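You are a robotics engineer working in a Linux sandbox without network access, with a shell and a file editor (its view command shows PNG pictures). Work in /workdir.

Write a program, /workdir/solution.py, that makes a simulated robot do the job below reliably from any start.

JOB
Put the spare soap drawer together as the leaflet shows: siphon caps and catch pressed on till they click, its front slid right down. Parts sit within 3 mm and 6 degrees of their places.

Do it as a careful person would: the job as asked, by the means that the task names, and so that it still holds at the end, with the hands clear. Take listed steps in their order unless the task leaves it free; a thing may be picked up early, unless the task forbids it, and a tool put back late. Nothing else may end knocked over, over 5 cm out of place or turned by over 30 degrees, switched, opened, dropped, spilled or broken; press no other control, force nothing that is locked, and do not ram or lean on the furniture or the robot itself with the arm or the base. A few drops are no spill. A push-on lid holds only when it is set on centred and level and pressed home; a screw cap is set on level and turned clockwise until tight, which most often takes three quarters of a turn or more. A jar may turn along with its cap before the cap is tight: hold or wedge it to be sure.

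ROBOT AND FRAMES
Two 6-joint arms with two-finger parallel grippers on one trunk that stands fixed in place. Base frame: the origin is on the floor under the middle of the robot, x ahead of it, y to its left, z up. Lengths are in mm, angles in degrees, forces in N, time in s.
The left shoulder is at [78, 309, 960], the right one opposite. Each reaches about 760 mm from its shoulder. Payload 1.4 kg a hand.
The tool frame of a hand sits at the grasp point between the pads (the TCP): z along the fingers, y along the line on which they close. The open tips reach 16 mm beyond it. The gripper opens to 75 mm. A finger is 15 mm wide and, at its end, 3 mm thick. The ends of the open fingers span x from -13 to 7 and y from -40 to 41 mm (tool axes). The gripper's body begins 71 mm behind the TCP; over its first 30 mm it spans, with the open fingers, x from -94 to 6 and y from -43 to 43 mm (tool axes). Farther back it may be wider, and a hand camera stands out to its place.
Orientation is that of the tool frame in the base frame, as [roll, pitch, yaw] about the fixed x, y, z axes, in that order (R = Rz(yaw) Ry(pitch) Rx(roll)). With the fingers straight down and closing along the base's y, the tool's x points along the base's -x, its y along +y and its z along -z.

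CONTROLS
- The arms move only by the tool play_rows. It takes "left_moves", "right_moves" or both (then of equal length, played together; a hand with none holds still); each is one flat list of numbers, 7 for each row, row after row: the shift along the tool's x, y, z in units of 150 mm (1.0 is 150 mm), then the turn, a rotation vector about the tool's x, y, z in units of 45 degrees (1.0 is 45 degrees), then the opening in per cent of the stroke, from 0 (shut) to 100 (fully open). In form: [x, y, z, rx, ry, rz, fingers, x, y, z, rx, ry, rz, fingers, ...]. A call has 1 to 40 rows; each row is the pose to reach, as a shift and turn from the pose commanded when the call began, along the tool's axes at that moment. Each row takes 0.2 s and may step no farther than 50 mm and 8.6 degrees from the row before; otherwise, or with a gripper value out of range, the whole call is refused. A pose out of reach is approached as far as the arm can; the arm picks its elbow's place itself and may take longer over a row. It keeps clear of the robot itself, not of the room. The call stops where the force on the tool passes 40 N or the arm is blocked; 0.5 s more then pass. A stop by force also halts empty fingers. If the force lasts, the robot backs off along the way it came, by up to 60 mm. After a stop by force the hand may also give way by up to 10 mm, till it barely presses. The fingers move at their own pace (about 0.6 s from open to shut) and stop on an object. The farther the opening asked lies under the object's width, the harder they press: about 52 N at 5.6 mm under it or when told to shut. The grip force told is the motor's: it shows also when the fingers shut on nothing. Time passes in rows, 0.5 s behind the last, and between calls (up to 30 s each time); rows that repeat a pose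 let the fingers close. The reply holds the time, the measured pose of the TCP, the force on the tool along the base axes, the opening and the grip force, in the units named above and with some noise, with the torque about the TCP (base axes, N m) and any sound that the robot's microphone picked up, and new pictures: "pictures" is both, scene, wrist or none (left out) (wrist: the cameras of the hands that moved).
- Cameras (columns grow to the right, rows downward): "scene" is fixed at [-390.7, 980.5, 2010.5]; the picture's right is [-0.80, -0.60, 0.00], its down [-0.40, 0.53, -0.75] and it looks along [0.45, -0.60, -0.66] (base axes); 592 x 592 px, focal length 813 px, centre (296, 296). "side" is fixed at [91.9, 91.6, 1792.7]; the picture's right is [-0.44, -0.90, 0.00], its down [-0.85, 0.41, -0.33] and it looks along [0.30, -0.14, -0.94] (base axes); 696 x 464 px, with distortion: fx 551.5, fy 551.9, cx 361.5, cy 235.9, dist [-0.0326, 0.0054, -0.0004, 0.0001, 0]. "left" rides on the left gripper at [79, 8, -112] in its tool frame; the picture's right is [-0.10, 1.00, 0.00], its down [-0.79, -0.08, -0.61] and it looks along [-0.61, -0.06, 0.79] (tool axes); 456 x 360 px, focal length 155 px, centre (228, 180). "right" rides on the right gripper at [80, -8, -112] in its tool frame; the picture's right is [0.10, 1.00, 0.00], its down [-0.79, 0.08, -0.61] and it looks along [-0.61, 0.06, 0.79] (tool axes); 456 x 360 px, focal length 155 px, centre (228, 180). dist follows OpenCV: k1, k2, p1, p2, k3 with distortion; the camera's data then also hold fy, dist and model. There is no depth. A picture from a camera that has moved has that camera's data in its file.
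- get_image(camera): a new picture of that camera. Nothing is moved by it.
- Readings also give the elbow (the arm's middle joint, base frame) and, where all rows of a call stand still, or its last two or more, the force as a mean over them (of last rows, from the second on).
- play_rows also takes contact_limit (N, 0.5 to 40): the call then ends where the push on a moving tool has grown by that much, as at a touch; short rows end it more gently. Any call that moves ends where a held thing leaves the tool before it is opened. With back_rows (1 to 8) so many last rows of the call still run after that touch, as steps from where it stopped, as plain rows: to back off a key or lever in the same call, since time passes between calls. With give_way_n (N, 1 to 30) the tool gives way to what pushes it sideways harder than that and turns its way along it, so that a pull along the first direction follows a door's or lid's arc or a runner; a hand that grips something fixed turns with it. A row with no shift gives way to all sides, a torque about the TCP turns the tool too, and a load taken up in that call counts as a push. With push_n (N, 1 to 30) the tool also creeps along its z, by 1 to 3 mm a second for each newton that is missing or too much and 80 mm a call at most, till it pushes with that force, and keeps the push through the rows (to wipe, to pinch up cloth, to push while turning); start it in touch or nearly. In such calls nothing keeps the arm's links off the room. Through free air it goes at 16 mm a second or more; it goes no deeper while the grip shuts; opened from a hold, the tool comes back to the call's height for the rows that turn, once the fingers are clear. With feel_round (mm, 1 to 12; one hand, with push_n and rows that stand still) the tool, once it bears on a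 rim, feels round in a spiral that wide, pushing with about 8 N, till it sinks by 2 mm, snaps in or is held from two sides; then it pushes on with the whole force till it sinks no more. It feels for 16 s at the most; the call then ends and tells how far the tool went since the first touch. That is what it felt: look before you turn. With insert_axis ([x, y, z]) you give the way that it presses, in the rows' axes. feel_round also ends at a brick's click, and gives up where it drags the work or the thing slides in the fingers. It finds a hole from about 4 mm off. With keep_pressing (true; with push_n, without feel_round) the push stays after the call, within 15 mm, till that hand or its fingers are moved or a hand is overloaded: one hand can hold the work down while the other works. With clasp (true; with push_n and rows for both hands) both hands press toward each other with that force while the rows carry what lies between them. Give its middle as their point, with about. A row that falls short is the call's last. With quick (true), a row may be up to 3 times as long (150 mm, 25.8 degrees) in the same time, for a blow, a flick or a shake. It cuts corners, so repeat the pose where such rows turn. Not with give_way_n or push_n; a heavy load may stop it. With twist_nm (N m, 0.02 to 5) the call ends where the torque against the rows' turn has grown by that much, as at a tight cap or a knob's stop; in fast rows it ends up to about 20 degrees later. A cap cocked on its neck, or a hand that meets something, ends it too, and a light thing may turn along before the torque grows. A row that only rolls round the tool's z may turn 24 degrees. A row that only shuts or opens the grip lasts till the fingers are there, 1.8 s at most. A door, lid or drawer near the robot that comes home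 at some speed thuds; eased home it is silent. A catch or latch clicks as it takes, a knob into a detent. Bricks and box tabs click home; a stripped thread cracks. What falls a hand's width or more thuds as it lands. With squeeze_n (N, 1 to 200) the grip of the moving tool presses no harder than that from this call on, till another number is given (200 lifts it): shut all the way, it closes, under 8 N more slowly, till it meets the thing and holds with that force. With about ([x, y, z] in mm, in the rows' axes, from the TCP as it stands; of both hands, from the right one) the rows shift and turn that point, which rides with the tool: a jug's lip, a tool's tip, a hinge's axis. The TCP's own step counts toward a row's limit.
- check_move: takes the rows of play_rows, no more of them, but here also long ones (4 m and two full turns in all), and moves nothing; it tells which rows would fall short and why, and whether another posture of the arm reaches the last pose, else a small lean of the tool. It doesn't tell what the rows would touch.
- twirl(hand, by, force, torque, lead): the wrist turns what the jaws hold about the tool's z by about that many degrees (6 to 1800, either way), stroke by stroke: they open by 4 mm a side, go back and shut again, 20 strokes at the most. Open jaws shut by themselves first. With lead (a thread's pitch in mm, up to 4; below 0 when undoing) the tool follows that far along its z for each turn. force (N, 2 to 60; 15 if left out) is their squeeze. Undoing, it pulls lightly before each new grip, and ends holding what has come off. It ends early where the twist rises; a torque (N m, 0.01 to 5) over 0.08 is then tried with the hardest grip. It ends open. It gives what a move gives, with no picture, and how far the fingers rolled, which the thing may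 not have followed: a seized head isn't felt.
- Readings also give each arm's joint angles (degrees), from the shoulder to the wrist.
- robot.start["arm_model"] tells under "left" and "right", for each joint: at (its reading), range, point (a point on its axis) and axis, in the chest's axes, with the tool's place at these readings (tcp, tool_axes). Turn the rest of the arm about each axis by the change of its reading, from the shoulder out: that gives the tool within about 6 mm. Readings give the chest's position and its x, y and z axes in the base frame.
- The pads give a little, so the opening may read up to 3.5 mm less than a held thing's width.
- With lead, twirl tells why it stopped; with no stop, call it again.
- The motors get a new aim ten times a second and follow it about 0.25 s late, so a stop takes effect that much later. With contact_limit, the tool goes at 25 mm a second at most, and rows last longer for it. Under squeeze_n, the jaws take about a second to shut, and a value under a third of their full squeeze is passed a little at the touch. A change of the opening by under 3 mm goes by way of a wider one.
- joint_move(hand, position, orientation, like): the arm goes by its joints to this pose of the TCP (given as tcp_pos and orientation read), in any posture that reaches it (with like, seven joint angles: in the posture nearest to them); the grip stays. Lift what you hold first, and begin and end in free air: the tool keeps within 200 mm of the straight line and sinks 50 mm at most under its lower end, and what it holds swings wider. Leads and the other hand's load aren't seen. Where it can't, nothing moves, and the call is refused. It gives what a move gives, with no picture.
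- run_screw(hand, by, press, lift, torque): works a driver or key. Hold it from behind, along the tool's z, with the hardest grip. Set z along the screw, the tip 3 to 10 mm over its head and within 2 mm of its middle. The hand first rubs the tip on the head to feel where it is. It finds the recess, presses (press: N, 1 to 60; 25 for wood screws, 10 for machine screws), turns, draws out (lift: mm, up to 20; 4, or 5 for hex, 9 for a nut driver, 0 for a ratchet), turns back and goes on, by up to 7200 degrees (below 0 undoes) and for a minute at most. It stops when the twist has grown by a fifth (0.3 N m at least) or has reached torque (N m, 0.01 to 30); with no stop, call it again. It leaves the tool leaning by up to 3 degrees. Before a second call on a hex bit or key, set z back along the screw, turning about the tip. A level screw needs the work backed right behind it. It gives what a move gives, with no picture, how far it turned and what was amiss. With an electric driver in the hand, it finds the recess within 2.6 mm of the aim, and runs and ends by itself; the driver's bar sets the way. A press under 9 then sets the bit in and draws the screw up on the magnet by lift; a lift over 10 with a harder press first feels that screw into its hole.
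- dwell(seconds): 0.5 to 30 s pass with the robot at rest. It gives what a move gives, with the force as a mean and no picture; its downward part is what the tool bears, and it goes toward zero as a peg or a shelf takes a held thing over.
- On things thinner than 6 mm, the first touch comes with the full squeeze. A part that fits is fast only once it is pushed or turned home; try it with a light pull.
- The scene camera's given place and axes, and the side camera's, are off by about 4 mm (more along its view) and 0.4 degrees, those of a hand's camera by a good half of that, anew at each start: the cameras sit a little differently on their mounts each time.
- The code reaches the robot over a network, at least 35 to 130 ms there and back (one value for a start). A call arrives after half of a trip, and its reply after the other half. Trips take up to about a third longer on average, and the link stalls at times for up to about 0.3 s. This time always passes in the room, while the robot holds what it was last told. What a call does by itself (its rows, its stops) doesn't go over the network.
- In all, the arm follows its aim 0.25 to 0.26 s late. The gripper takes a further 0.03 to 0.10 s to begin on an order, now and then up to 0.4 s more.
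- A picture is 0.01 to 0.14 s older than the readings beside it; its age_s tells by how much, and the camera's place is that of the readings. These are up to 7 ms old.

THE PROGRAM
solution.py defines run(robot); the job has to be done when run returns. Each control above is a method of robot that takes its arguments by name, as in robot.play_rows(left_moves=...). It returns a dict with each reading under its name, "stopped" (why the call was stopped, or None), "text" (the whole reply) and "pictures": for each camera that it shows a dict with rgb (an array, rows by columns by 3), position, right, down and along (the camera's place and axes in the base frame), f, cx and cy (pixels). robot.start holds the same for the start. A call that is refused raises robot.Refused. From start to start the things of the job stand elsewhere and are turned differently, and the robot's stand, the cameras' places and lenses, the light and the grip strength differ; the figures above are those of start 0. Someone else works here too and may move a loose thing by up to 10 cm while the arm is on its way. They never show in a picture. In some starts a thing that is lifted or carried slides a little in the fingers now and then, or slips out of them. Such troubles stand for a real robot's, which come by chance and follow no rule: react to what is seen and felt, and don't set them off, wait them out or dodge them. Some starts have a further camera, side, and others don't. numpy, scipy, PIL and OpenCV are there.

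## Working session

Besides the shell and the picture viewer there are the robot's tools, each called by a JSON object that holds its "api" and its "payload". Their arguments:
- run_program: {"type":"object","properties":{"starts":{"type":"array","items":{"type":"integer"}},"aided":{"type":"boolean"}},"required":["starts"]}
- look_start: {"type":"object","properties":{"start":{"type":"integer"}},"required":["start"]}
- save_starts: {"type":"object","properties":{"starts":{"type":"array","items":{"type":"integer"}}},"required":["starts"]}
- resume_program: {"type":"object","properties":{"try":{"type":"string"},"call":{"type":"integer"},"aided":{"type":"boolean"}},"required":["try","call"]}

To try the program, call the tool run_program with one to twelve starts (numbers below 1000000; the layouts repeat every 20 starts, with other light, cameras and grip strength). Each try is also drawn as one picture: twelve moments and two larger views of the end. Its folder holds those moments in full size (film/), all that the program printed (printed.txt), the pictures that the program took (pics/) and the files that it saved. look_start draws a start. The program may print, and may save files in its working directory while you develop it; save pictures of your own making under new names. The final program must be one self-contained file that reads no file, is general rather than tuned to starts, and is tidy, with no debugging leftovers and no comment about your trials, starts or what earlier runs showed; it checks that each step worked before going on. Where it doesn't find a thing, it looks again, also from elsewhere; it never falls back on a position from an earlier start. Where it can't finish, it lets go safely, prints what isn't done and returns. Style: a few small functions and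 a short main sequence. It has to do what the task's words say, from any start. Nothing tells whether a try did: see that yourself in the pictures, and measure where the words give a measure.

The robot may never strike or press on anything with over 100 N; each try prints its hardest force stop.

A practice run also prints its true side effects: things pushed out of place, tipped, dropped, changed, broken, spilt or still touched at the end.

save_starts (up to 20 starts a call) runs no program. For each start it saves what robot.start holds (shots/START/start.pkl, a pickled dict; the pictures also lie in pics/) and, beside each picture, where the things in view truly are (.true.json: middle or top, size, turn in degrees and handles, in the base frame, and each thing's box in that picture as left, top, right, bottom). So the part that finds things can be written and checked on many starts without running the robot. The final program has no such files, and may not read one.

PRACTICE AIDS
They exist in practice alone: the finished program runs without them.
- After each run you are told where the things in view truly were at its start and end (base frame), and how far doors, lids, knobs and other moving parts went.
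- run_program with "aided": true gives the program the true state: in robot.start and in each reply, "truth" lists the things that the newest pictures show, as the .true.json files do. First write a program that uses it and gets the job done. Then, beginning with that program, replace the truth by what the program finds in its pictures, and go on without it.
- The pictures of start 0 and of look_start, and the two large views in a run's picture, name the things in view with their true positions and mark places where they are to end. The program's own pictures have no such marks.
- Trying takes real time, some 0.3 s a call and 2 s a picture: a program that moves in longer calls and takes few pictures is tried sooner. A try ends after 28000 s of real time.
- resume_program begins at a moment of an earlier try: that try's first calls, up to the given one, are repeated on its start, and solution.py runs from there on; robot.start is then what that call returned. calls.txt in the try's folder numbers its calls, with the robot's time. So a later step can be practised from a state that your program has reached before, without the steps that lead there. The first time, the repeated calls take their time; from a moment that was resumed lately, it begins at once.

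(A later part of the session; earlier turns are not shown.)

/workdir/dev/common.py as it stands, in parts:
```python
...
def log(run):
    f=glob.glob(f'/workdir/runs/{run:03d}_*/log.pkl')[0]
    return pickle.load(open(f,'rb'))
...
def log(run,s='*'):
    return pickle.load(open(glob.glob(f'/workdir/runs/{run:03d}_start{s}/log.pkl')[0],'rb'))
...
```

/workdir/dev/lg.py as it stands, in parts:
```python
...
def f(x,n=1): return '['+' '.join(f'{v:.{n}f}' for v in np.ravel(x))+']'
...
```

```bash
cd /workdir/dev; python - <<'E'
from h import *
from lg import f
for s,lo,hi in ((1,476,523),(4,474,521),(5,646,694)):
    L=log(10,s);out=''
    for i in range(lo,hi):
        e=L[i]
        if e['kind']=='play': out+=f" {e['T'][2,3]:.1f}/{e['force'][2]:.0f}"+'*'*('heard' in e['text'])
        if e['kind']=='look':
            t={x['name']:x for x in e['truth']};c=t['release catch'];d=t.get('spare soap drawer')
            out+=f"\n L{i} catch {c['centre']} y{c['yaw']} t{c['tilt']} {c['foot_top_z']} drawer {d and d['centre']} est {f(e['poses'][1][1][:3,3])}"
    print(s,out)
E
```

```text
1 
 L476 catch [423.0, 31.0, 805.0] y-89.0 t0 [796.0, 815.0] drawer [387.0, -71.0, 762.0] est [387.5 -79.8 730.0] 815.6/-0 815.7/1 816.1/1 815.0/1 810.4/0 808.5/0 806.4/1 805.3/3 804.9/4 804.8/5
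 L490 catch [424.0, 33.0, 795.0] y-89.0 t0 [785.0, 804.0] drawer [387.0, -71.0, 762.0] est [387.7 -79.9 730.0] 804.8/9 804.9/8 804.8/7 804.7/8 804.6/10 804.5/10 804.2/10 804.1/12 804.0/13 803.6/14 803.8/14 803.6/16 803.3/16 803.2/18 803.1/18 803.1/19 803.1/20 803.0/20 802.9/20 802.8/21 802.7/22 802.6/24 802.6/22 802.3/24 802.2/26 805.7/1 805.5/0 839.0/-2
 L522 catch [427.0, 35.0, 795.0] y-89.0 t0 [786.0, 804.0] drawer [389.0, -69.0, 762.0] est [388.6 -79.6 730.0]
4 
 L474 catch [371.0, 30.0, 803.0] y-94.0 t0 [794.0, 812.0] drawer [335.0, -72.0, 762.0] est [335.5 -80.7 730.0] 812.9/0 812.7/-0 812.3/1 808.3/1 807.3/0 806.8/1 806.6/3 805.5/3* 805.4/4 805.3/5
 L488 catch [371.0, 31.0, 794.0] y-93.0 t1 [785.0, 803.0] drawer [335.0, -72.0, 762.0] est [335.7 -80.8 730.0] 805.5/8 805.4/8 805.2/8 805.1/8 804.7/10 804.7/11 804.5/13 804.4/12 804.3/15 804.1/17 803.9/15 803.8/17 803.7/18 803.6/19 803.4/19 803.2/20 803.0/19 803.0/23 803.0/23 803.0/24 802.7/24 802.6/24 802.5/24 802.5/26 806.5/2 806.7/-0 842.7/-0
 L519 catch [373.0, 32.0, 794.0] y-94.0 t0 [785.0, 803.0] drawer [336.0, -72.0, 762.0] est [336.6 -80.8 730.0]
5 
 L646 catch [475.0, 135.0, 809.0] y-89.0 t4 [799.0, 820.0] drawer [437.0, 30.0, 762.0] est [437.3 20.9 730.0] 817.1/0 816.9/0 815.1/-0 814.9/1 815.0/1 815.5/1 813.8/1 809.5/0 809.2/0 806.9/1 804.8/2 803.8/2* 803.1/3 802.8/6
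 L664 catch [474.0, 134.0, 795.0] y-89.0 t4 [785.0, 805.0] drawer [437.0, 30.0, 762.0] est [437.2 21.1 730.0] 803.0/7 802.8/8 802.4/12 801.7/10 801.4/11 801.3/12 801.4/14 801.2/15 801.2/16 800.9/18 800.5/19 800.3/20 800.1/21 799.9/21 800.0/20 800.0/22 799.8/23 799.6/24 799.4/23 799.3/24 799.1/26 803.9/1 803.6/1 839.5/-1
 L692 catch [475.0, 134.0, 794.0] y-90.0 t0 [785.0, 803.0] drawer [439.0, 30.0, 762.0] est [437.6 21.1 730.0]
```

```bash
cd /workdir; ls; ls src dev; wc -l src/*; cat src/a_geometry.py src/b_models.py
```

```text
__pycache__
dev
pics
runs
shots
solution.py
src
start0
v
dev:
D.pkl
V10.pkl
ba.py
ba1.pkl
base0.py
base1.py
common.py
e1.py
e2.py
e3.py
e4.py
e5.py
e6.py
h.py
kin.py
lg.py
lock9.pkl
m1.py
mk.sh
model.py
pre.py
seq.pkl
sf.py
t1.py
t10.py
t11.py
t12.py
t13.py
t14.py
t15.py
t16.py
t17.py
t18.py
t19.py
t2.py
t20.py
t21.py
t22.py
t23.py
t24.py
t25.py
t26.py
t27.py
t3.py
t4.py
t5.py
t6.py
t7.py
t8.py
t9.py
vis.py
vw.py

src:
a_geometry.py
b_models.py
c_vision.py
d_chain.py
e_arm.py
f_plan.py
g_steps.py
  111 src/a_geometry.py
  118 src/b_models.py
  222 src/c_vision.py
   35 src/d_chain.py
  143 src/e_arm.py
   99 src/f_plan.py
  100 src/g_steps.py
  828 total
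"""Puts the spare soap drawer together.

The hand cameras match solid models of the work to their pictures. That tells where the parts are,
how a part sits in the fingers, and how far each arm truly is from where its motors read it.
Lengths are in mm, angles in degrees, poses are 4 x 4 matrices in the base frame.
"""
import functools
import itertools
from collections import namedtuple

import cv2
import numpy as np
from scipy.linalg import block_diag
from scipy.ndimage import gaussian_filter1d
from scipy.spatial import ConvexHull
from scipy.spatial.transform import Rotation

inv, norm = np.linalg.inv, np.linalg.norm
rng = np.random.default_rng(0)


# ---------------------------------------------------------------- geometry

def pose(position=(0, 0, 0), turn=(0, 0, 0)):
    """Pose from a position and a rotation vector, or a stack of poses from stacks of them."""
    position, turn = np.broadcast_arrays(position, turn)
    T = np.zeros(turn.shape[:-1] + (4, 4))
    T[..., :3, :3] = Rotation.from_rotvec(np.array(turn, float), degrees=True).as_matrix()
    T[..., :3, 3], T[..., 3, 3] = position, 1
    return T


def turn_of(T):
    return Rotation.from_matrix(T[..., :3, :3]).as_rotvec(degrees=True)


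def apply(T, points):
    return np.asarray(points, float) @ T[:3, :3].T + T[:3, 3]


def raised(T, height):
    return pose((0, 0, height)) @ T


def nudged(T, step):
    """T shifted by step[:3] and turned about its own origin by step[3:], in outer axes."""
    return pose(T[:3, 3] + step[:3], step[3:]) @ pose(-T[:3, 3]) @ T


def change(T0, T1):
    """The step that nudges T0 into T1."""
    return np.concatenate([(T1 - T0)[..., :3, 3], turn_of(T1 @ inv(T0))], -1)


def doubt(*spreads, axes=np.eye(4)):
    """Covariance of a nudge, from its six standard deviations along the axes of a pose."""
    scaled = block_diag(axes[:3, :3], axes[:3, :3]) * spreads
    return scaled @ scaled.T


class Solid:
    """Convex piece of a model. The sides of a rounded one count as one face."""

    def __init__(self, corners, colour, rounded=False, lit=0):
        self.corners = np.array(corners, float)
        hull = ConvexHull(self.corners)
        self.planes, face = np.unique(hull.equations.round(4) + 0.0, axis=0, return_inverse=True)
        self.faces = np.array([hash((rounded and abs(p[2]) < 0.9) or tuple(p)) ^ hash(colour) for p in self.planes])
        self.faces[rounded & (abs(self.planes[:, 2]) < 0.9)] ^= hash(tuple(self.corners.flat))
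        self.colours = np.array(colour) + lit * (self.planes[:, 2:3] > 0.9)
        self.edges = np.array([[*np.delete(hull.simplices[i], k), face[i], face[j]]
                               for i, others in enumerate(hull.neighbors)
                               for k, j in enumerate(others) if face[i] < face[j]])


def box(xs, ys, zs, colour, lit=0):
    return Solid(list(itertools.product(xs, ys, zs)), colour, lit=lit)


def rod(x, y, radius, zs, colour, bevel=0):
    rings = (radius, zs[0]), (radius, zs[1] - bevel), (radius - bevel, zs[1])
    return Solid([(x + r * np.cos(a), y + r * np.sin(a), z) for a in np.arange(16) * np.pi / 8 for r, z in rings],
                 colour, True)


def slab(half_x, half_y, radius, zs, colour):
    """Flat piece with round corners."""
    return Solid([(i * (half_x - radius * (1 - np.cos(a))), j * (half_y - radius * (1 - np.sin(a))), z)
                  for i in (-1, 1) for j in (-1, 1) for a in np.linspace(0, np.pi / 2, 5) for z in zs], colour, True)


class Body:
    """Solids that move as one, with their pose T (None while it is unknown)."""

    def __init__(self, solids, T=None):
        self.solids, self.T = solids, T
        self.corners = np.concatenate([solid.corners for solid in solids])
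        self.planes = np.concatenate([solid.planes for solid in solids])
        self.first_planes = np.cumsum([0] + [len(solid.planes) for solid in solids[:-1]])

    def clearance(self, points):
        """How far each point is from the body at least; below 0 inside."""
        planes = self.planes @ inv(self.T)
        return np.maximum.reduceat(planes[:, :3] @ points.T + planes[:, 3:], self.first_planes).min(0)


def wire(solids, spacing):
    """Points along the edges of solids."""
    ends = np.concatenate([solid.corners[solid.edges[:, :2]] for solid in solids])
    points = np.concatenate([np.linspace(a, b, int(norm(b - a) / spacing) + 2) for a, b in ends])
    return np.unique(points.round(1), axis=0)

# ---------------------------------------------------------------- models

WOOD, WHITE, SLATE, BLACK = (180, 160, 126), (165, 165, 157), (85, 90, 92), (40, 40, 40)
GREEN, BLUE, ORANGE, SILVER = (60, 115, 73), (52, 95, 138), (220, 150, 104), (135, 143, 147)
PALETTE = [WOOD, WHITE, SLATE, BLACK, GREEN, BLUE, ORANGE]


def board_solids():
    """The work board with its holders. Its origin is the middle of its top."""
    solids = [slab(110, 320, 15, (-7.4, 0), SLATE)] + [rod(x, -200, 15.2, (-1, 12.7), SLATE) for x in (5, 70)]
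    solids += [box((20.4, 79.6), (y + s * 1.85, y + s * 10), (-1, 18), SLATE) for y in (200, 275) for s in (-1, 1)]
    solids += [rod(-70, -222, 2.5, (-1, 14), SLATE)]
    return solids + [box((-76.5, -24), (y - 2.7, y + 2.7), (-1, 4.6), SLATE) for y in (189.5, 207.7)]


def drawer_solids():
    """The bare drawer, its front toward -y."""
    wide, long, high = (-64.7, 64.7), (-120, 139.7), (2.7, 55.9)
    walls = [((-64.7, -62.25), long), ((62.25, 64.7), long), ((8.7, 11.35), long), (wide, (-120, -117.5)),
             (wide, (137.2, 139.7)), ((10, 64.7), (8.6, 11.25)), ((-74, 74), (-123.1, -120.3))]
    solids = [box(xs, ys, high, WHITE, 30) for xs, ys in walls] + [box(wide, long, (2.7, 5.3), WHITE)]
    solids += [rod(36.8, 123.9, 9.15, (4, 55.6), WHITE), rod(36.8, 123.9, 3.55, (55, 64.5), WHITE)]
    for y, colour in ((60, GREEN), (-25, BLUE)):
        solids += [rod(36.7, y, 5, (4, 41.2), WHITE), rod(36.7, y, 2.45, (40, 41.25), BLACK),
                   rod(36.7, y, 11.1, (4, 7.9), colour)]
    for y, s, xs in itertools.product((-20, 100), (-1, 1), ((-63, -57), (3.5, 10))):
        funnel = [(x, y + s * a, z) for x in xs for a, z in ((2.25, 47.6), (5.5, 47.6), (3.9, 54.4), (5.2, 54.4))]
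        solids += [box(xs, (y + s * 2.25, y + s * 5.5), (4, 47.6), WHITE), Solid(funnel, WHITE, lit=30)]
    return solids + [box((-38, -15), (y - 2.4, y + 2.4), (4, 5.4), SLATE) for y in (-74.8, -65.2)]


def finger_solids(width, mirror):
    """The fingers at an opening, in the tool frame."""
    solids = []
    for s in (-1, 1):
        knee_back, base_back = (11.05, 22) if s == mirror else (9.95, 22.4)
        tip = [(-5.4, 0.16, 16), (5.7, 0.16, 16), (5.7, 2.7, 16), (-5.4, 2.7, 16)]
        knee = [(-21.2, 0.1, -3.3), (0.55, 0.1, -3.3), (0.55, knee_back, -3.3), (-21.2, 2.1, -3.3)]
        base = [(-70, 5.1, -52), (8, 2.75, -52), (8, base_back, -52), (-70, 7.1, -52)]
        solids += [Solid([(x, s * (width / 2 + y), z) for x, y, z in end + knee], BLACK) for end in (tip, base)]
    for solid in solids:
        solid.faces[:] = 1
    return solids


PALM = [box((-94, 10), (-72, 72), (-200, -48), BLACK)]


@functools.cache
def hand_points(width):
    """Points on the hand and its camera in the tool frame, and the room that each one needs."""
    fingers = wire(finger_solids(width, 1), 4)
    body = wire([box((-94, 8), (-50, 50), (-180, -71), BLACK), box((8, 100), (-28, 28), (-140, -92), BLACK),
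                 box((-75, 8), (-width / 2 - 23, width / 2 + 23), (-71, -52), BLACK)], 10)
    points = np.r_[fingers, body]
    return points, np.interp(-points[:, 2], (-16, 60), (1.8, 6))


def cap_solids(colour):
    return [rod(0, 0, 9.6, (0, 37.5), colour), rod(0, 0, 7.5, (36, 37.55), BLACK), rod(0, 0, 5.75, (36, 69.7), colour, 1.7)]


def catch_solids():
    return [rod(0, 0, 9.1, (0, 18), ORANGE), box((0, 31.5), (-7.9, 7.9), (13.9, 17.9), ORANGE)]


def plate_solids(colour):
    return [box((-34.4, 34.4), (-1.5, 1.5), (0, 53.7), colour), box((-15.9, 15.9), (-1.5, 1.5), (50, 74.3), colour)]


def cover_solids():
    holes = [rod(x, y, 6.7, (4, 4.85), SLATE) for x, y in ((-29.3, 0), (46, 12), (46, -12))]
    return [box((-61.8, 61.8), (-24.55, 24.55), (3, 4.8), BLUE), box((-7.2, 25.4), (-2.45, 2.45), (4, 28), BLUE)] + holes


def front_solids():
    panel = Solid([(x, y, z) for a, b in ((0, 3), (0.9, 0.9), (3, 0)) for x in (a - 3.7, 12 - a)
                   for y in (a - 81.4, 81.4 - a) for z in (b, 78.8 - b)], SILVER, lit=30)
    panel.faces[:] = abs(panel.planes[:, 1]) > 0.9
    panel.faces += 7
    rails = [box((-11.4, -3), (s * 67.8, s * 80.6), (0, 60.4), SILVER, 30) for s in (-1, 1)]
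    return [panel, *rails, box((-11.4, -3), (-80.6, 80.6), (55.6, 60.4), SILVER, 30),
            box((10, 12.05), (-45, 45), (15.5, 36.9), SLATE)]


Grasp = namedtuple("Grasp", "T width cost")


class Part(Body):
    """A loose part, its origin in the middle of its foot.

    seat: its place in the drawer's frame; stroke: from how far above that it slides in;
    grips: (point, direction in which the fingers close, width); twins: in how many turns it looks the same."""

    def __init__(self, name, solids, colour, seat, stroke, grips, twins=1, clicks=False):
        super().__init__(solids)
        self.name, self.colour, self.seat, self.stroke, self.clicks = name, colour, seat, stroke, clicks
        self.twins = pose(turn=np.outer(np.arange(twins) * 360 / twins, (0, 0, 1)))
        self.grasps = [Grasp(pose(point, (0, 0, yaw - 90 + flip)) @ pose(turn=(0, pitch, 0)) @ pose((4.2 - 0.3 * z, 0, -z)),
                             width, rank + z / 5)
                       for rank, (point, yaw, width) in enumerate(grips) for flip in (0, 180)[:1 + (twins % 2)]
                       for pitch in range(0, 360, 8) for z in (4, 8, 12)]


def make_parts():
    """The parts in the order of the leaflet."""
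    stem, tab, forward = [((0, 0, 58), 90, 11.5)], [((0, 0, 67), 90, 3)], (0, 0, -90)
    return [
        Part("green cap", cap_solids(GREEN), GREEN, pose((36.7, 60, 7)), 35, stem, 24, True),
        Part("blue cap", cap_solids(BLUE), BLUE, pose((36.7, -25, 7)), 35, stem, 24, True),
        Part("cover", cover_solids(), BLUE, pose((36.75, -54.35, 46), forward), 30,
             [((9, 0, 20), 90, 4.9), ((9.1, 0, 20), 0, 32.6)]),
        Part("comb", plate_solids(BLACK), BLACK, pose((-26.8, 100, 4.2)), 51, tab, 2),
        Part("flap", plate_solids(SLATE), SLATE, pose((-26.8, -20, 4.2)), 51, tab, 2),
        Part("catch", catch_solids(), ORANGE, pose((36.8, 123.9, 55.6), forward), 9,
             [((0, 0, 14.5), 90, 18.2), ((11.2, 0, 14.5), 0, 40.6)], clicks=True),
        Part("front", front_solids(), SILVER, pose((0, -128.3, 0.3), forward), 56, [((4.15, 0, 73), 0, 15.8)])]
```

```bash
cd /workdir; cat src/c_vision.py src/d_chain.py
```

```text
# ---------------------------------------------------------------- seeing

class View:
    """One picture, with its camera's pose T and the bodies that are expected in it; riders move with it."""

    def __init__(self, picture, T, scene, riders=()):
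        self.rgb, self.scene, self.riders, self._T = picture["rgb"], scene, riders, T
        self.f, self.centre = picture["f"], np.array([picture["cx"], picture["cy"]])
        self.size = np.array(self.rgb.shape[1::-1])
        self.smooth = cv2.GaussianBlur(self.rgb.astype(np.float32), (0, 0), 0.6)
        self.slopes = [cv2.Scharr(self.smooth, -1, *d, scale=1 / 32) for d in ((1, 0), (0, 1))]
        sharp, soft = (np.hypot(*[cv2.GaussianBlur(s[..., 1], (0, 0), k) for s in self.slopes]) for k in (0.1, 1))
        crest = (soft > 8) & (soft >= cv2.dilate(soft, np.ones((3, 3))))
        self.blur = np.clip(np.percentile(sharp[crest] / soft[crest], 30) ** 2 - 1, 0.3, 1.6) ** -0.5

    @property
    def T(self):
        return self._T

    @T.setter
    def T(self, T):
        for body in self.riders:
            body.T = T @ inv(self._T) @ body.T
        self._T = T

    def project(self, points):
        local = apply(inv(self.T), points)
        return local[..., :2] / np.maximum(local[..., 2:], 1) * self.f + self.centre

    def rays(self, pixels):
        return np.c_[(pixels - self.centre) / self.f, np.ones(len(pixels))]

    def cast(self, pixels, scene):
        """Face label, inverse depth and colour of what each pixel should show."""
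        rays, (u, v) = self.rays(pixels).T, pixels.T.copy()
        label, near, colour = np.zeros(len(u), int), np.zeros(len(u)), np.tile(WOOD, (len(u), 1))
        for index, body in enumerate(scene):
            eye = inv(body.T) @ self.T
            starts = np.cumsum([0] + [len(solid.corners) for solid in body.solids[:-1]])
            outline = self.project(apply(body.T, body.corners))
            bounds = zip(np.minimum.reduceat(outline, starts), np.maximum.reduceat(outline, starts))
            for solid, ((u0, v0), (u1, v1)) in zip(body.solids, bounds):
                inside = np.flatnonzero((u > u0) & (u < u1) & (v > v0) & (v < v1))
                planes = solid.planes @ eye
                front = planes[:, 3] > 0
                if len(inside) and front.any():
                    depth = -(planes[:, :3] / (planes[:, 3:] + 1e-9)) @ rays[:, inside]
                    entry = depth[front].min(0)
                    hit = entry > np.maximum(depth[~front].max(0), near[inside])
                    face, inside = np.flatnonzero(front)[depth[front][:, hit].argmin(0)], inside[hit]
                    label[inside], near[inside] = solid.faces[face] ^ index, entry[hit]
                    colour[inside] = solid.colours[face]
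        return label, near, colour

    def edge_points(self, body, spacing, source=None):
        """Points on the visible edges of a body, with their normals in the picture."""
        ends, eye = [], inv(body.T) @ self.T[:, 3]
        for k, solid in enumerate(body.solids):
            a, b, left, right = solid.edges.T
            front = solid.planes @ eye > 0
            shown = (front[left] != front[right]) | (front[left] & (solid.faces[left] != solid.faces[right]))
            ends.append(np.stack([solid.corners[a[shown]], solid.corners[b[shown]]], 1))
            if source is not None: source.append(np.c_[np.full(shown.sum(), k), a[shown], b[shown]])  #DEV
        ends = apply(body.T, np.concatenate(ends))
        lengths = norm(np.diff(self.project(ends), axis=1)[:, 0], axis=1)
        counts = np.clip(lengths / spacing + np.arange(len(ends)) * 0.618 % 1, 0, 150).astype(int)
        edge = np.repeat(np.arange(len(ends)), counts)
        along = (np.concatenate([np.arange(n) for n in counts]) + 0.5) / counts[edge]
        spans = ends[edge, 1] - ends[edge, 0]
        points = ends[edge, 0] + along[:, None] * spans
        pixels, depth = self.project(points), apply(inv(self.T), points)[:, 2]
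        normals = (self.project(points + 1e-3 * spans) - pixels)[:, ::-1] * [1, -1]
        normals /= norm(normals, axis=1, keepdims=True) + 1e-12
        keep = np.flatnonzero((depth > 20) & ((pixels > 5) & (pixels < self.size - 5)).all(1))
        sides = np.concatenate([pixels[keep] + s * normals[keep] for s in (-0.05, 0.05)])
        label, near = (x.reshape(2, -1) for x in self.cast(sides, self.scene)[:2])
        keep = keep[(label[0] != label[1]) & (near.min(0) * (depth[keep] - 1) < 1)]
        if source is not None: source[:] = [np.concatenate(source)[edge[keep]], along[keep]]  #DEV
        return points[keep], normals[keep]

    def edge_scores(self, points, normals, shifts):
        """How well the picture, shifted along each normal, shows the run of faces expected there."""
        n, pixels, across = len(points), self.project(points), np.arange(-3.375, 3.4, 0.25)
        label, _, colour = self.cast((pixels[:, None] + across[:, None] * normals[:, None]).reshape(-1, 2), self.scene)
        places = np.where(np.diff(label.reshape(n, -1)) != 0, across[1:] - 0.125, np.inf)
        nearest = np.arange(n)[:, None], np.abs(places).argsort(1)[:, :3]
        places, contrast = places[nearest], np.diff(colour.reshape(n, -1, 3), axis=1)[nearest]
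        contrast = contrast - 0.8 * contrast.mean(2, keepdims=True)
        used = np.isfinite(places)
        places = np.where(used, places, 0)
        where = pixels[:, None, None] + (places[..., None] + shifts)[..., None] * normals[:, None, None] - 0.5
        where = where.reshape(n, -1, 2).astype(np.float32)
        slope = sum(cv2.remap(s, where, None, cv2.INTER_CUBIC) * normals[:, k, None, None]
                    for k, s in enumerate(self.slopes)).reshape(n, 3, -1, 3)
        agrees = used[..., None] & ((slope * contrast[:, :, None]).sum(3) >= 0)
        slope = (slope * agrees[..., None]).reshape(n, 3, -1)
        overlap = np.exp(-0.5 * ((places[:, None] - places[..., None]) / self.blur) ** 2)
        overlap = overlap * used[:, None] * used[..., None] + 0.05 * np.eye(3)
        energy = (slope * (inv(overlap) @ slope)).reshape(n, 3, len(shifts), 3).sum((1, 3))
        return np.sqrt(energy / 3), 1 / used.sum(1).clip(1)

    def jacobian(self, points, normals, origin):
        """Pixels that each edge moves along its normal for each mm and degree of a nudge about origin."""
        local = apply(inv(self.T), points)
        pull = np.c_[normals, -(normals * local[:, :2]).sum(1) / local[:, 2]] * self.f / local[:, 2:]
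        pull = pull @ self.T[:3, :3].T
        return np.c_[pull, np.radians(np.cross(points - origin, pull))]


def best_peaks(scores, shifts, expected, width):
    """Place and strength of the likeliest peak in each row of scores."""
    middle = scores[:, 1:-1]
    peak = (middle >= scores[:, :-2]) & (middle > scores[:, 2:])
    merit = peak * middle / (middle + 8) * np.exp(-0.5 * ((shifts[1:-1] - expected[:, None]) / width) ** 2)
    row, k = np.arange(len(scores)), merit.argmax(1) + 1
    before, top, after = scores[row, k - 1], scores[row, k], scores[row, k + 1]
    fraction = np.clip(0.5 * (before - after) / np.minimum(before - 2 * top + after, -1e-6), -0.5, 0.5)
    return shifts[k] + fraction * (shifts[1] - shifts[0]), top * (merit.max(1) > 0)


def rough_step(J, scores, share, shifts, covariance):
    """Draws ever narrower clouds of steps and gives the one that puts most edges on edges."""
    merit = (scores ** 2 / (scores ** 2 + 100) * share[:, None]).astype(np.float32)
    root, rows = np.linalg.cholesky(covariance), np.arange(len(J)) * len(shifts)
    best = rng.normal(size=(60, len(root)))
    for width in np.geomspace(max(shifts[-1] / 6, 0.8), 0.5, 6):
        table = gaussian_filter1d(merit, 2 * width, axis=1, mode="constant")
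        table[:, [0, -1]] = table.mean(1, keepdims=True)
        spread = np.linalg.cholesky(np.cov(best.T) + 1e-6 * np.eye(len(root)))
        draws = best[rng.integers(len(best), size=1200)] + 0.7 * rng.normal(size=(1200, len(root))) @ spread.T
        index = np.clip(2 * (draws @ (J @ root).T - shifts[0]) + 0.5, 0, len(shifts) - 1).astype(int)
        total = table.ravel()[rows + index].sum(1) - 0.3 * (draws ** 2).sum(1)
        best = draws[np.argsort(-total)[:60]]
    return root @ best[0]


def fit(view, bodies, doubts, spacing=4):
    """Moves the view or bodies named in doubts till the edges of the bodies lie on the picture's.

    Gives the share of each body's edges that do, and the covariance that is left."""
    starts, covariance = {mover: mover.T for mover in doubts}, block_diag(*doubts.values())
    prior, narrowing = inv(covariance), 1
    for _ in range(6):
        edges = [view.edge_points(body, spacing) for body in bodies]
        points, normals = map(np.concatenate, zip(*edges))
        owner = np.repeat(np.arange(len(bodies)), [len(p) for p, _ in edges])
        if len(points) < 10:
            return np.zeros(len(bodies)), covariance
        J = np.hstack([view.jacobian(points, normals, mover.T[:3, 3])
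                       * (-1 if mover is view else owner[:, None] == bodies.index(mover)) for mover in doubts])
        reach = np.clip(np.ceil(3 * narrowing * np.percentile(((J @ covariance) * J).sum(1), 80) ** 0.5), 3, 30)
        shifts = np.arange(-reach, reach + 0.1, 0.5)
        scores, share = view.edge_scores(points, normals, shifts)
        back = np.concatenate([change(mover.T, start) for mover, start in starts.items()])
        step = rough_step(J, scores, share, shifts, covariance * narrowing ** 2) if reach > 3 else 0 * back
        for width in np.geomspace(1.5, 0.7, 5):
            found, strength = best_peaks(scores, shifts, J @ step, width)
            miss = (found - J @ step) / width
            weight = share * strength ** 2 / (strength ** 2 + 9) / (1 + (miss / 0.6) ** 2) ** 2 / width ** 2
            left = inv((J.T * weight) @ J + prior)
            step = left @ (J.T @ (weight * found) + prior @ back)
        for mover, part in zip(doubts, step.reshape(-1, 6)):
            mover.T = nudged(mover.T, part)
        moved = np.percentile(abs(J @ step), 90)
        if moved < 0.6:
            break
        narrowing *= min(0.5, moved / reach)
    matched = (abs(found - J @ step) < 0.7) & (strength > 1.5)
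    return np.bincount(owner, matched, len(bodies)) / (np.bincount(owner, None, len(bodies)) + 5), left


def tone(rgb):
    """Two measures of hue and one of brightness, each in units of its usual scatter."""
    return np.log(np.float32(rgb) + 4) @ np.float32([[12, 0, 0], [-12, -12, 4], [0, 12, 0]])


def likeness(tones, colour):
    """From 0 to 1: how surely each tone is that colour of the palette rather than another."""
    distance = np.stack([((tones - shade) ** 2).sum(-1) for shade in tone(PALETTE)])
    weight = np.exp(0.5 * (distance.min(0) - distance))
    return weight[PALETTE.index(colour)] / weight.sum(0)


def unexplained(view, colour):
    """Picture of where a colour shows although the scene has nothing of that colour there."""
    tones = tone(view.smooth)
    tones -= np.median(tones[likeness(tones, WOOD) > 0.5], 0) - tone(WOOD)
    coarse = np.mgrid[1.5:view.size[0]:3, 1.5:view.size[1]:3].T
    expected = view.cast(coarse.reshape(-1, 2), view.scene)[2].reshape(*coarse.shape[:2], 3)
    known = cv2.dilate(likeness(tone(expected), colour), np.ones((3, 3)))
    return likeness(tones, colour) * (1 - cv2.resize(known, view.size))


def guesses(view, thing, board, count=3):
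    """The likeliest poses of a thing that rests on or by the board, judged by its colour and outline."""
    image = np.pad(unexplained(view, thing.colour), 1)
    cloud = rng.uniform(thing.corners.min(0) - 7, thing.corners.max(0) + 7, (6000, 3))
    gap = Body(thing.solids, np.eye(4)).clearance(cloud)
    inner, outer = cloud[gap < 0][:70], cloud[(gap > 3) & (gap < 7)][:70]
    n = 5000
    rest = np.array(thing.rests)[rng.integers(len(thing.rests), size=n)]
    R = Rotation.from_rotvec(rng.uniform(-np.pi, np.pi, (n, 1)) * [0, 0, 1]).as_matrix() @ rest[:, :3, :3]
    row, column = np.unravel_index(rng.choice(image.size, n, p=(image ** 2 + 1e-9).ravel() / (image ** 2 + 1e-9).sum()), image.shape)
    rays = view.rays(np.c_[column, row] - 0.5) @ view.T[:3, :3].T
    offset = np.einsum("nij,nj->ni", R, inner[rng.integers(len(inner), size=n)])
    drop = board[2, 3] + rest[:, 2, 3] + offset[:, 2] - view.T[2, 3]
    t = view.T[:3, 3] + rays * (drop / np.minimum(rays[:, 2], -0.01))[:, None] - offset
    for spread in (5, 4, 3, 2, 1, 0):
        pixels = view.project(np.r_[inner, outer] @ R.transpose(0, 2, 1) + t[:, None])
        seen = cv2.remap(image, np.float32(pixels + 0.5), None, cv2.INTER_LINEAR)
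        score = seen[:, :len(inner)].mean(1) - 0.7 * seen[:, len(inner):].mean(1)
        score -= (abs(t[:, :2] - board[:2, 3] - [-40, 0]) > [220, 480]).any(1)
        order = np.argsort(-score)
        if spread:
            parent = np.r_[order[:60], np.repeat(order[:60], 20)]
            step = rng.normal(size=(len(parent), 6)) * spread * thing.freedom * (np.arange(len(parent)) >= 60)[:, None]
            R, t = Rotation.from_rotvec(step[:, 3:], degrees=True).as_matrix() @ R[parent], t[parent] + step[:, :3]
    T = np.eye(4)
    T[:3, :3], T[:3, 3] = R[order[0]], t[order[0]]
    return T, score[order[0]]



# ---------------------------------------------------------------- arms

class Chain:
    """The kinematics of one arm. It takes single postures and poses as well as stacks of them."""

    def __init__(self, model, chest):
        turning = np.any(model["axis"], axis=1)
        self.at, self.range, self.axes = (np.array(model[key])[turning] for key in ("at", "range", "axis"))
        self.points = np.array(model["point"])[turning] + chest
        self.tool = pose(np.add(model["tcp"], chest), turn_of(np.transpose(model["tool_axes"])))

    def forward(self, joints, point=(0, 0, 0)):
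        """The tool's pose, and the nudge that a degree of each joint gives to a point of the tool."""
        T, axes, pivots = np.eye(4), [], []
        for angle, pivot, axis in zip((joints - self.at).T, self.points, self.axes):
            T = T @ pose(pivot, np.multiply.outer(angle, axis)) @ pose(-pivot)
            axes.append(T[..., :3, :3] @ axis)
            pivots.append(T[..., :3, :] @ [*pivot, 1])
        T = T @ self.tool
        shifts = np.radians(np.cross(axes, T[..., :3, :] @ [*point, 1] - pivots))
        return T, np.moveaxis(np.concatenate([shifts, axes], -1), 0, -1)

    def inverse(self, goal):
        """Joint angles that give the tool this pose; nan where there are none."""
        joints = np.tile([0, 30, 100, 40, 90, 0.0], goal.shape[:-2] + (1,))
        for _ in range(14):
            T, J = self.forward(joints)
            step = np.linalg.solve(J + 1e-9 * np.eye(6), change(T, goal)[..., None])[..., 0]
            size = abs(step[..., :5]).max(-1, keepdims=True)
            joints = (joints + step / np.maximum(1, size / 30) + 180) % 360 - 180
            if size.max() < 0.01:
                break
        return np.where(size < 0.1, joints, np.nan)
```

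```bash
cd /workdir; cat src/e_arm.py src/f_plan.py
```

```text
class Trouble(Exception):
    """A step did not work out."""


def camera_pose(picture):
    return pose(picture["position"], turn_of(np.transpose([picture[k] for k in ("right", "down", "along")])))


class Arm:
    """One arm with its camera.

    A Kalman filter learns from each picture how the arm differs from its readings: error holds
    six joint offsets, a shift of the shoulder and a nudge of the tool in its own axes."""

    def __init__(self, robot, side, scene):
        self.robot, self.side, self.scene = robot, side, scene
        self.chain = Chain(robot.start["arm_model"][side], robot.start["chest position"])
        self.error, self.covariance = np.zeros(15), np.diag(np.repeat([2, 2, 8, 1, 0.3], 3) ** 2.0)
        self.joints, self.opening, self.held, self.grip, self.heard = None, 75, None, None, ""
        self.note(robot.start)
        self.aim = self.joints
        picture = robot.start["pictures"][side]
        hand = self.hand(np.eye(4))
        view = View(picture, inv(self.chain.forward(self.joints)[0]) @ camera_pose(picture), hand)
        fit(view, hand[:1], {view: doubt(1.5, 1.5, 1.5, 0.25, 0.25, 0.25)}, 3)
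        self.mount = view.T

    def hand(self, T):
        return [Body(finger_solids(self.width, 1 if self.side == "right" else -1), T), Body(PALM, T)]

    def note(self, reply):
        """Takes in the readings of a reply."""
        turn = Rotation.from_euler("xyz", reply[f"{self.side}_orientation"], degrees=True).as_rotvec(degrees=True)
        joints = self.chain.inverse(pose(reply[f"{self.side}_tcp_pos"], turn))
        if self.joints is not None:
            self.covariance[:6, :6] += np.diag(abs(joints - self.joints) * [1, 1, 1, 1, 9, 1] * 0.04 ** 2)
        self.joints, self.width = joints, reply[f"{self.side}_gripper_width"]
        self.force = np.array(reply[f"{self.side}_contact_force"])
        self.heard += reply["text"]
        self.update()

    def update(self):
        """Works out the tool's true pose T, and moves along what it holds."""
        error = self.error
        self.T = pose(error[6:9]) @ self.chain.forward(self.joints + error[:6])[0] @ pose(error[9:12], error[12:])
        if self.held:
            self.held.T = self.T @ self.grip

    def solve(self, goal):
        """The joint readings at which the tool is truly at goal."""
        error = self.error
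        return self.chain.inverse(pose(-error[6:9]) @ goal @ inv(pose(error[9:12], error[12:]))) - error[:6]

    def look(self):
        """Takes a picture and finds from the board and the drawer where it was taken from."""
        scene, picture = self.scene, self.robot.get_image(camera=self.side)["pictures"][self.side]
        hand, expected, drawer = self.hand(self.T), self.T @ self.mount, self.scene.drawer.T
        view = View(picture, expected, scene.bodies() + hand, hand + [self.held] * bool(self.held))
        self.covariance[9:, 9:] += doubt(0.4, 0.4, 0.4, 0.1, 0.1, 0.1)
        lever = self.T[:3, :3] @ self.mount[:3, 3]
        J = self.chain.forward(self.joints + self.error[:6], self.mount[:3, 3])[1]
        H = np.c_[J, np.eye(6, 3), block_diag(self.T[:3, :3], self.T[:3, :3])]
        H[:3, 12:] = np.radians(np.cross(self.T[:3, :3].T, lever).T)
        spread = H @ self.covariance @ H.T
        for slack in (2, 9, 9):
            view.T, scene.drawer.T = expected, drawer
            doubts = {view: spread + doubt(*[slack] * 3, *[slack / 3] * 3), scene.drawer: scene.drawer_doubt}
            shares, left = fit(view, [scene.board, scene.drawer], doubts)
            if shares.max() > 0.55:
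                gain = self.covariance @ H.T @ inv(spread + 3 * left[:6, :6])
                self.error += gain @ change(expected, view.T)
                self.covariance -= gain @ H @ self.covariance
                break
        else:
            scene.drawer.T = drawer
        self.update()
        debug("look", self, view, shares=shares, miss=change(expected, view.T), slack=slack)  #DEV
        view.T = self.T @ self.mount
        return view

    def play(self, path, **options):
        """Sends the arm's aim along a path of joint readings."""
        steps = inv(self.chain.forward(self.aim)[0]) @ self.chain.forward(np.array(path))[0]
        rows = np.c_[steps[:, :3, 3] / 150, turn_of(steps) / 45, np.full(len(steps), self.opening / 0.75)]
        reply = self.robot.play_rows(**{f"{self.side}_moves": rows.ravel().tolist()}, **options)
        self.note(reply)
        self.aim = self.joints if reply["stopped"] else path[-1]
        debug("play", self, reply=reply)  #DEV
        if reply["stopped"]:
            raise Trouble(reply["stopped"])

    def sweep(self, joints, pace=25):
        """Moves the aim evenly to these joint readings, by about pace mm a row."""
        ends = self.chain.forward(np.linspace(self.aim, joints, 9))[0]
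        steps = change(ends[:-1], ends[1:])
        count = int(8 * max(norm(steps[:, :3], axis=1).max() / pace, norm(steps[:, 3:], axis=1).max() / 7.5)) + 2
        path = np.linspace(self.aim, joints, count + 1)[1:]
        for chunk in np.array_split(path, 1 + count // 22):
            self.play(chunk)

    def go(self, goal, pace=25):
        joints = self.solve(goal)
        if np.isnan(joints).any():
            raise Trouble("out of reach")
        self.sweep(joints, pace)

    def shift(self, step, rows=4):
        """Adds a small nudge to the aim."""
        J = self.chain.forward(self.joints + self.error[:6])[1]
        self.play(np.linspace(self.aim, self.aim + np.linalg.solve(J, step), rows + 1)[1:])

    def steer(self, goal, rise=0):
        """Closes most of the sideways gap to goal, and moves the aim up by rise."""
        step = 0.7 * change(self.T, goal)
        step[2] = rise
        self.shift(step)

    def settle(self, goal, within=0.4):
        """Brings the tool right over or under goal, whatever its height."""
        for _ in range(6):
            gap = change(self.T, goal)
            if norm(gap[:2]) < within and norm(gap[3:]) < 1.5 * within:
                break
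            self.steer(goal)

    def lower(self, goal, force=4, stride=4):
        """Goes down to goal in steps, or till the tool bears on something with that force. Gives the height left."""
        for _ in range(60):
            height = self.T[2, 3] - goal[2, 3]
            if height < 0.7 or self.force[2] > force:
                break
            self.steer(goal, -np.clip(height / 2, 1.5, stride))
        return self.T[2, 3] - goal[2, 3]

    def ease(self):
        """Takes the pressure off."""
        self.sweep(self.joints, 6)

    def set_opening(self, opening):
        self.opening = opening
        self.play([self.aim] * 5)


# ---------------------------------------------------------------- planning

GAP = 6          # room between an open finger and the part
HEADROOM = 100   # height over the board at which things are carried


class Scene:
    """What is known of the work."""

    def __init__(self):
        self.board, self.drawer, self.parts = Body(board_solids()), Body(drawer_solids()), make_parts()
        self.bench = Body([box((-200, 600), (-520, 520), (-50, -10), WOOD),
                           box((178, 400), (-260, 260), (-10, 280), WHITE)])
        self.plinth = Body([box((-100, 150), (-460, 460), (790, 860), BLACK)], np.eye(4))
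        self.drawer_doubt = doubt(0.5, 0.5, 0.01, 0.01, 0.01, 0.15)

    def bodies(self):
        return [body for body in [self.board, self.drawer] + self.parts if body.T is not None]

    def free(self, points, room, but):
        """Whether the points keep that room from everything but one body."""
        return all((body.clearance(points) > room).all()
                   for body in [self.bench, self.plinth] + self.bodies() if body is not but)


def aloft(scene, tool, points):
    """The tool's pose raised or lowered till the lowest of these points of it is at carrying height."""
    lowest = (tool[..., 2, :3] @ points.T).min(-1) + tool[..., 2, 3]
    return pose(np.multiply.outer(scene.board.T[2, 3] + HEADROOM - lowest, (0, 0, 1))) @ tool


def strain(arm, tools):
    """How near the arm comes to its joints' limits at each tool pose; inf where it can't get there."""
    joints = arm.solve(tools)
    margin = np.nan_to_num(np.minimum(joints - arm.chain.range[:, 0], arm.chain.range[:, 1] - joints))
    return np.where(margin.min(1) > 4, (5 / np.maximum(margin, 1)).sum(1), np.inf)


def holds(arm, part, T, among=None):
    """The ways for an arm to hold a part that stands at T: cost and tool pose by the number of the grasp."""
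    among = range(len(part.grasps)) if among is None else among
    ways = [(k, T @ twin @ part.grasps[k].T) for k in among for twin in part.twins]
    ways = [(k, tool) for k, tool in ways if tool[2, 2] < -0.6]
    if not ways:
        return {}
    tools, best, body = np.array([tool for _, tool in ways]), {}, Body(part.solids, T)
    lift = pose((0, 0, arm.scene.board.T[2, 3] + HEADROOM - apply(T, part.corners)[:, 2].min()))
    costs = strain(arm, tools) + strain(arm, lift @ tools) + 15 * (tools[:, 2, 0] + 0.1) ** 2
    for i in np.argsort(costs)[:np.isfinite(costs).sum()]:
        k, tool = ways[i]
        points, room = hand_points(part.grasps[k].width + 2 * GAP)
        points = apply(tool, points)
        if k not in best and (body.clearance(points) > room).all() and arm.scene.free(points, room, part):
            best[k] = costs[i] + part.grasps[k].cost, tool
    return best


Move = namedtuple("Move", "cost arm grasp start end")


def best_move(arms, part, starts, ends):
    """The cheapest way to carry a part between two places, given each arm's holds at both; or None."""
    moves = [Move(start[k][0] + end[k][0], arm, part.grasps[k], start[k][1], end[k][1])
             for arm, start, end in zip(arms, starts, ends) for k in start if k in end]
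    return min(moves, key=lambda move: move.cost, default=None)


def resting_places(scene, part):
    """Poses on the board or the bench where the part can stand clear of everything."""
    others = [body for body in [scene.bench] + scene.bodies() if body is not part]
    edges, body = np.concatenate([apply(body.T, wire(body.solids, 8)) for body in others]), Body(part.solids)
    for x, y, yaw in rng.uniform((-180, -470, 0), (120, 470, 360), (6000, 3)):
        body.T = scene.board.T @ pose((x, y, 0 if abs(x) < 110 and abs(y) < 320 else -10), (0, 0, yaw))
        near = edges[norm(edges - body.T[:3, 3], axis=1) < 130]
        if (x < -80 or abs(y) > 150) and (body.clearance(near) > 9).all():
            yield body.T


def plan(arms, part):
    """The next move for a part, and whether it ends in the seat or on the board, for a new grasp."""
    scene = arms[0].scene
    starts, ends = ([holds(arm, part, T) for arm in arms] for T in (part.T, scene.drawer.T @ part.seat))
    direct = best_move(arms, part, starts, ends)
    if direct and direct.cost < 12:
        return direct, True
    best = (direct.cost if direct else np.inf), direct, True
    useful = sorted(set().union(*starts, *ends))
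    for count, T in enumerate(resting_places(scene, part)):
        stops = [holds(arm, part, T, useful) for arm in arms]
        first, second = best_move(arms, part, starts, stops), best_move(arms, part, stops, ends)
        if first and second and first.cost + second.cost < best[0]:
            best = first.cost + second.cost, first, False
        if count > (40 if best[1] else 150):
            break
    if not best[1]:
        raise Trouble(f"no way to bring the {part.name} to its place")
    return best[1:]
```

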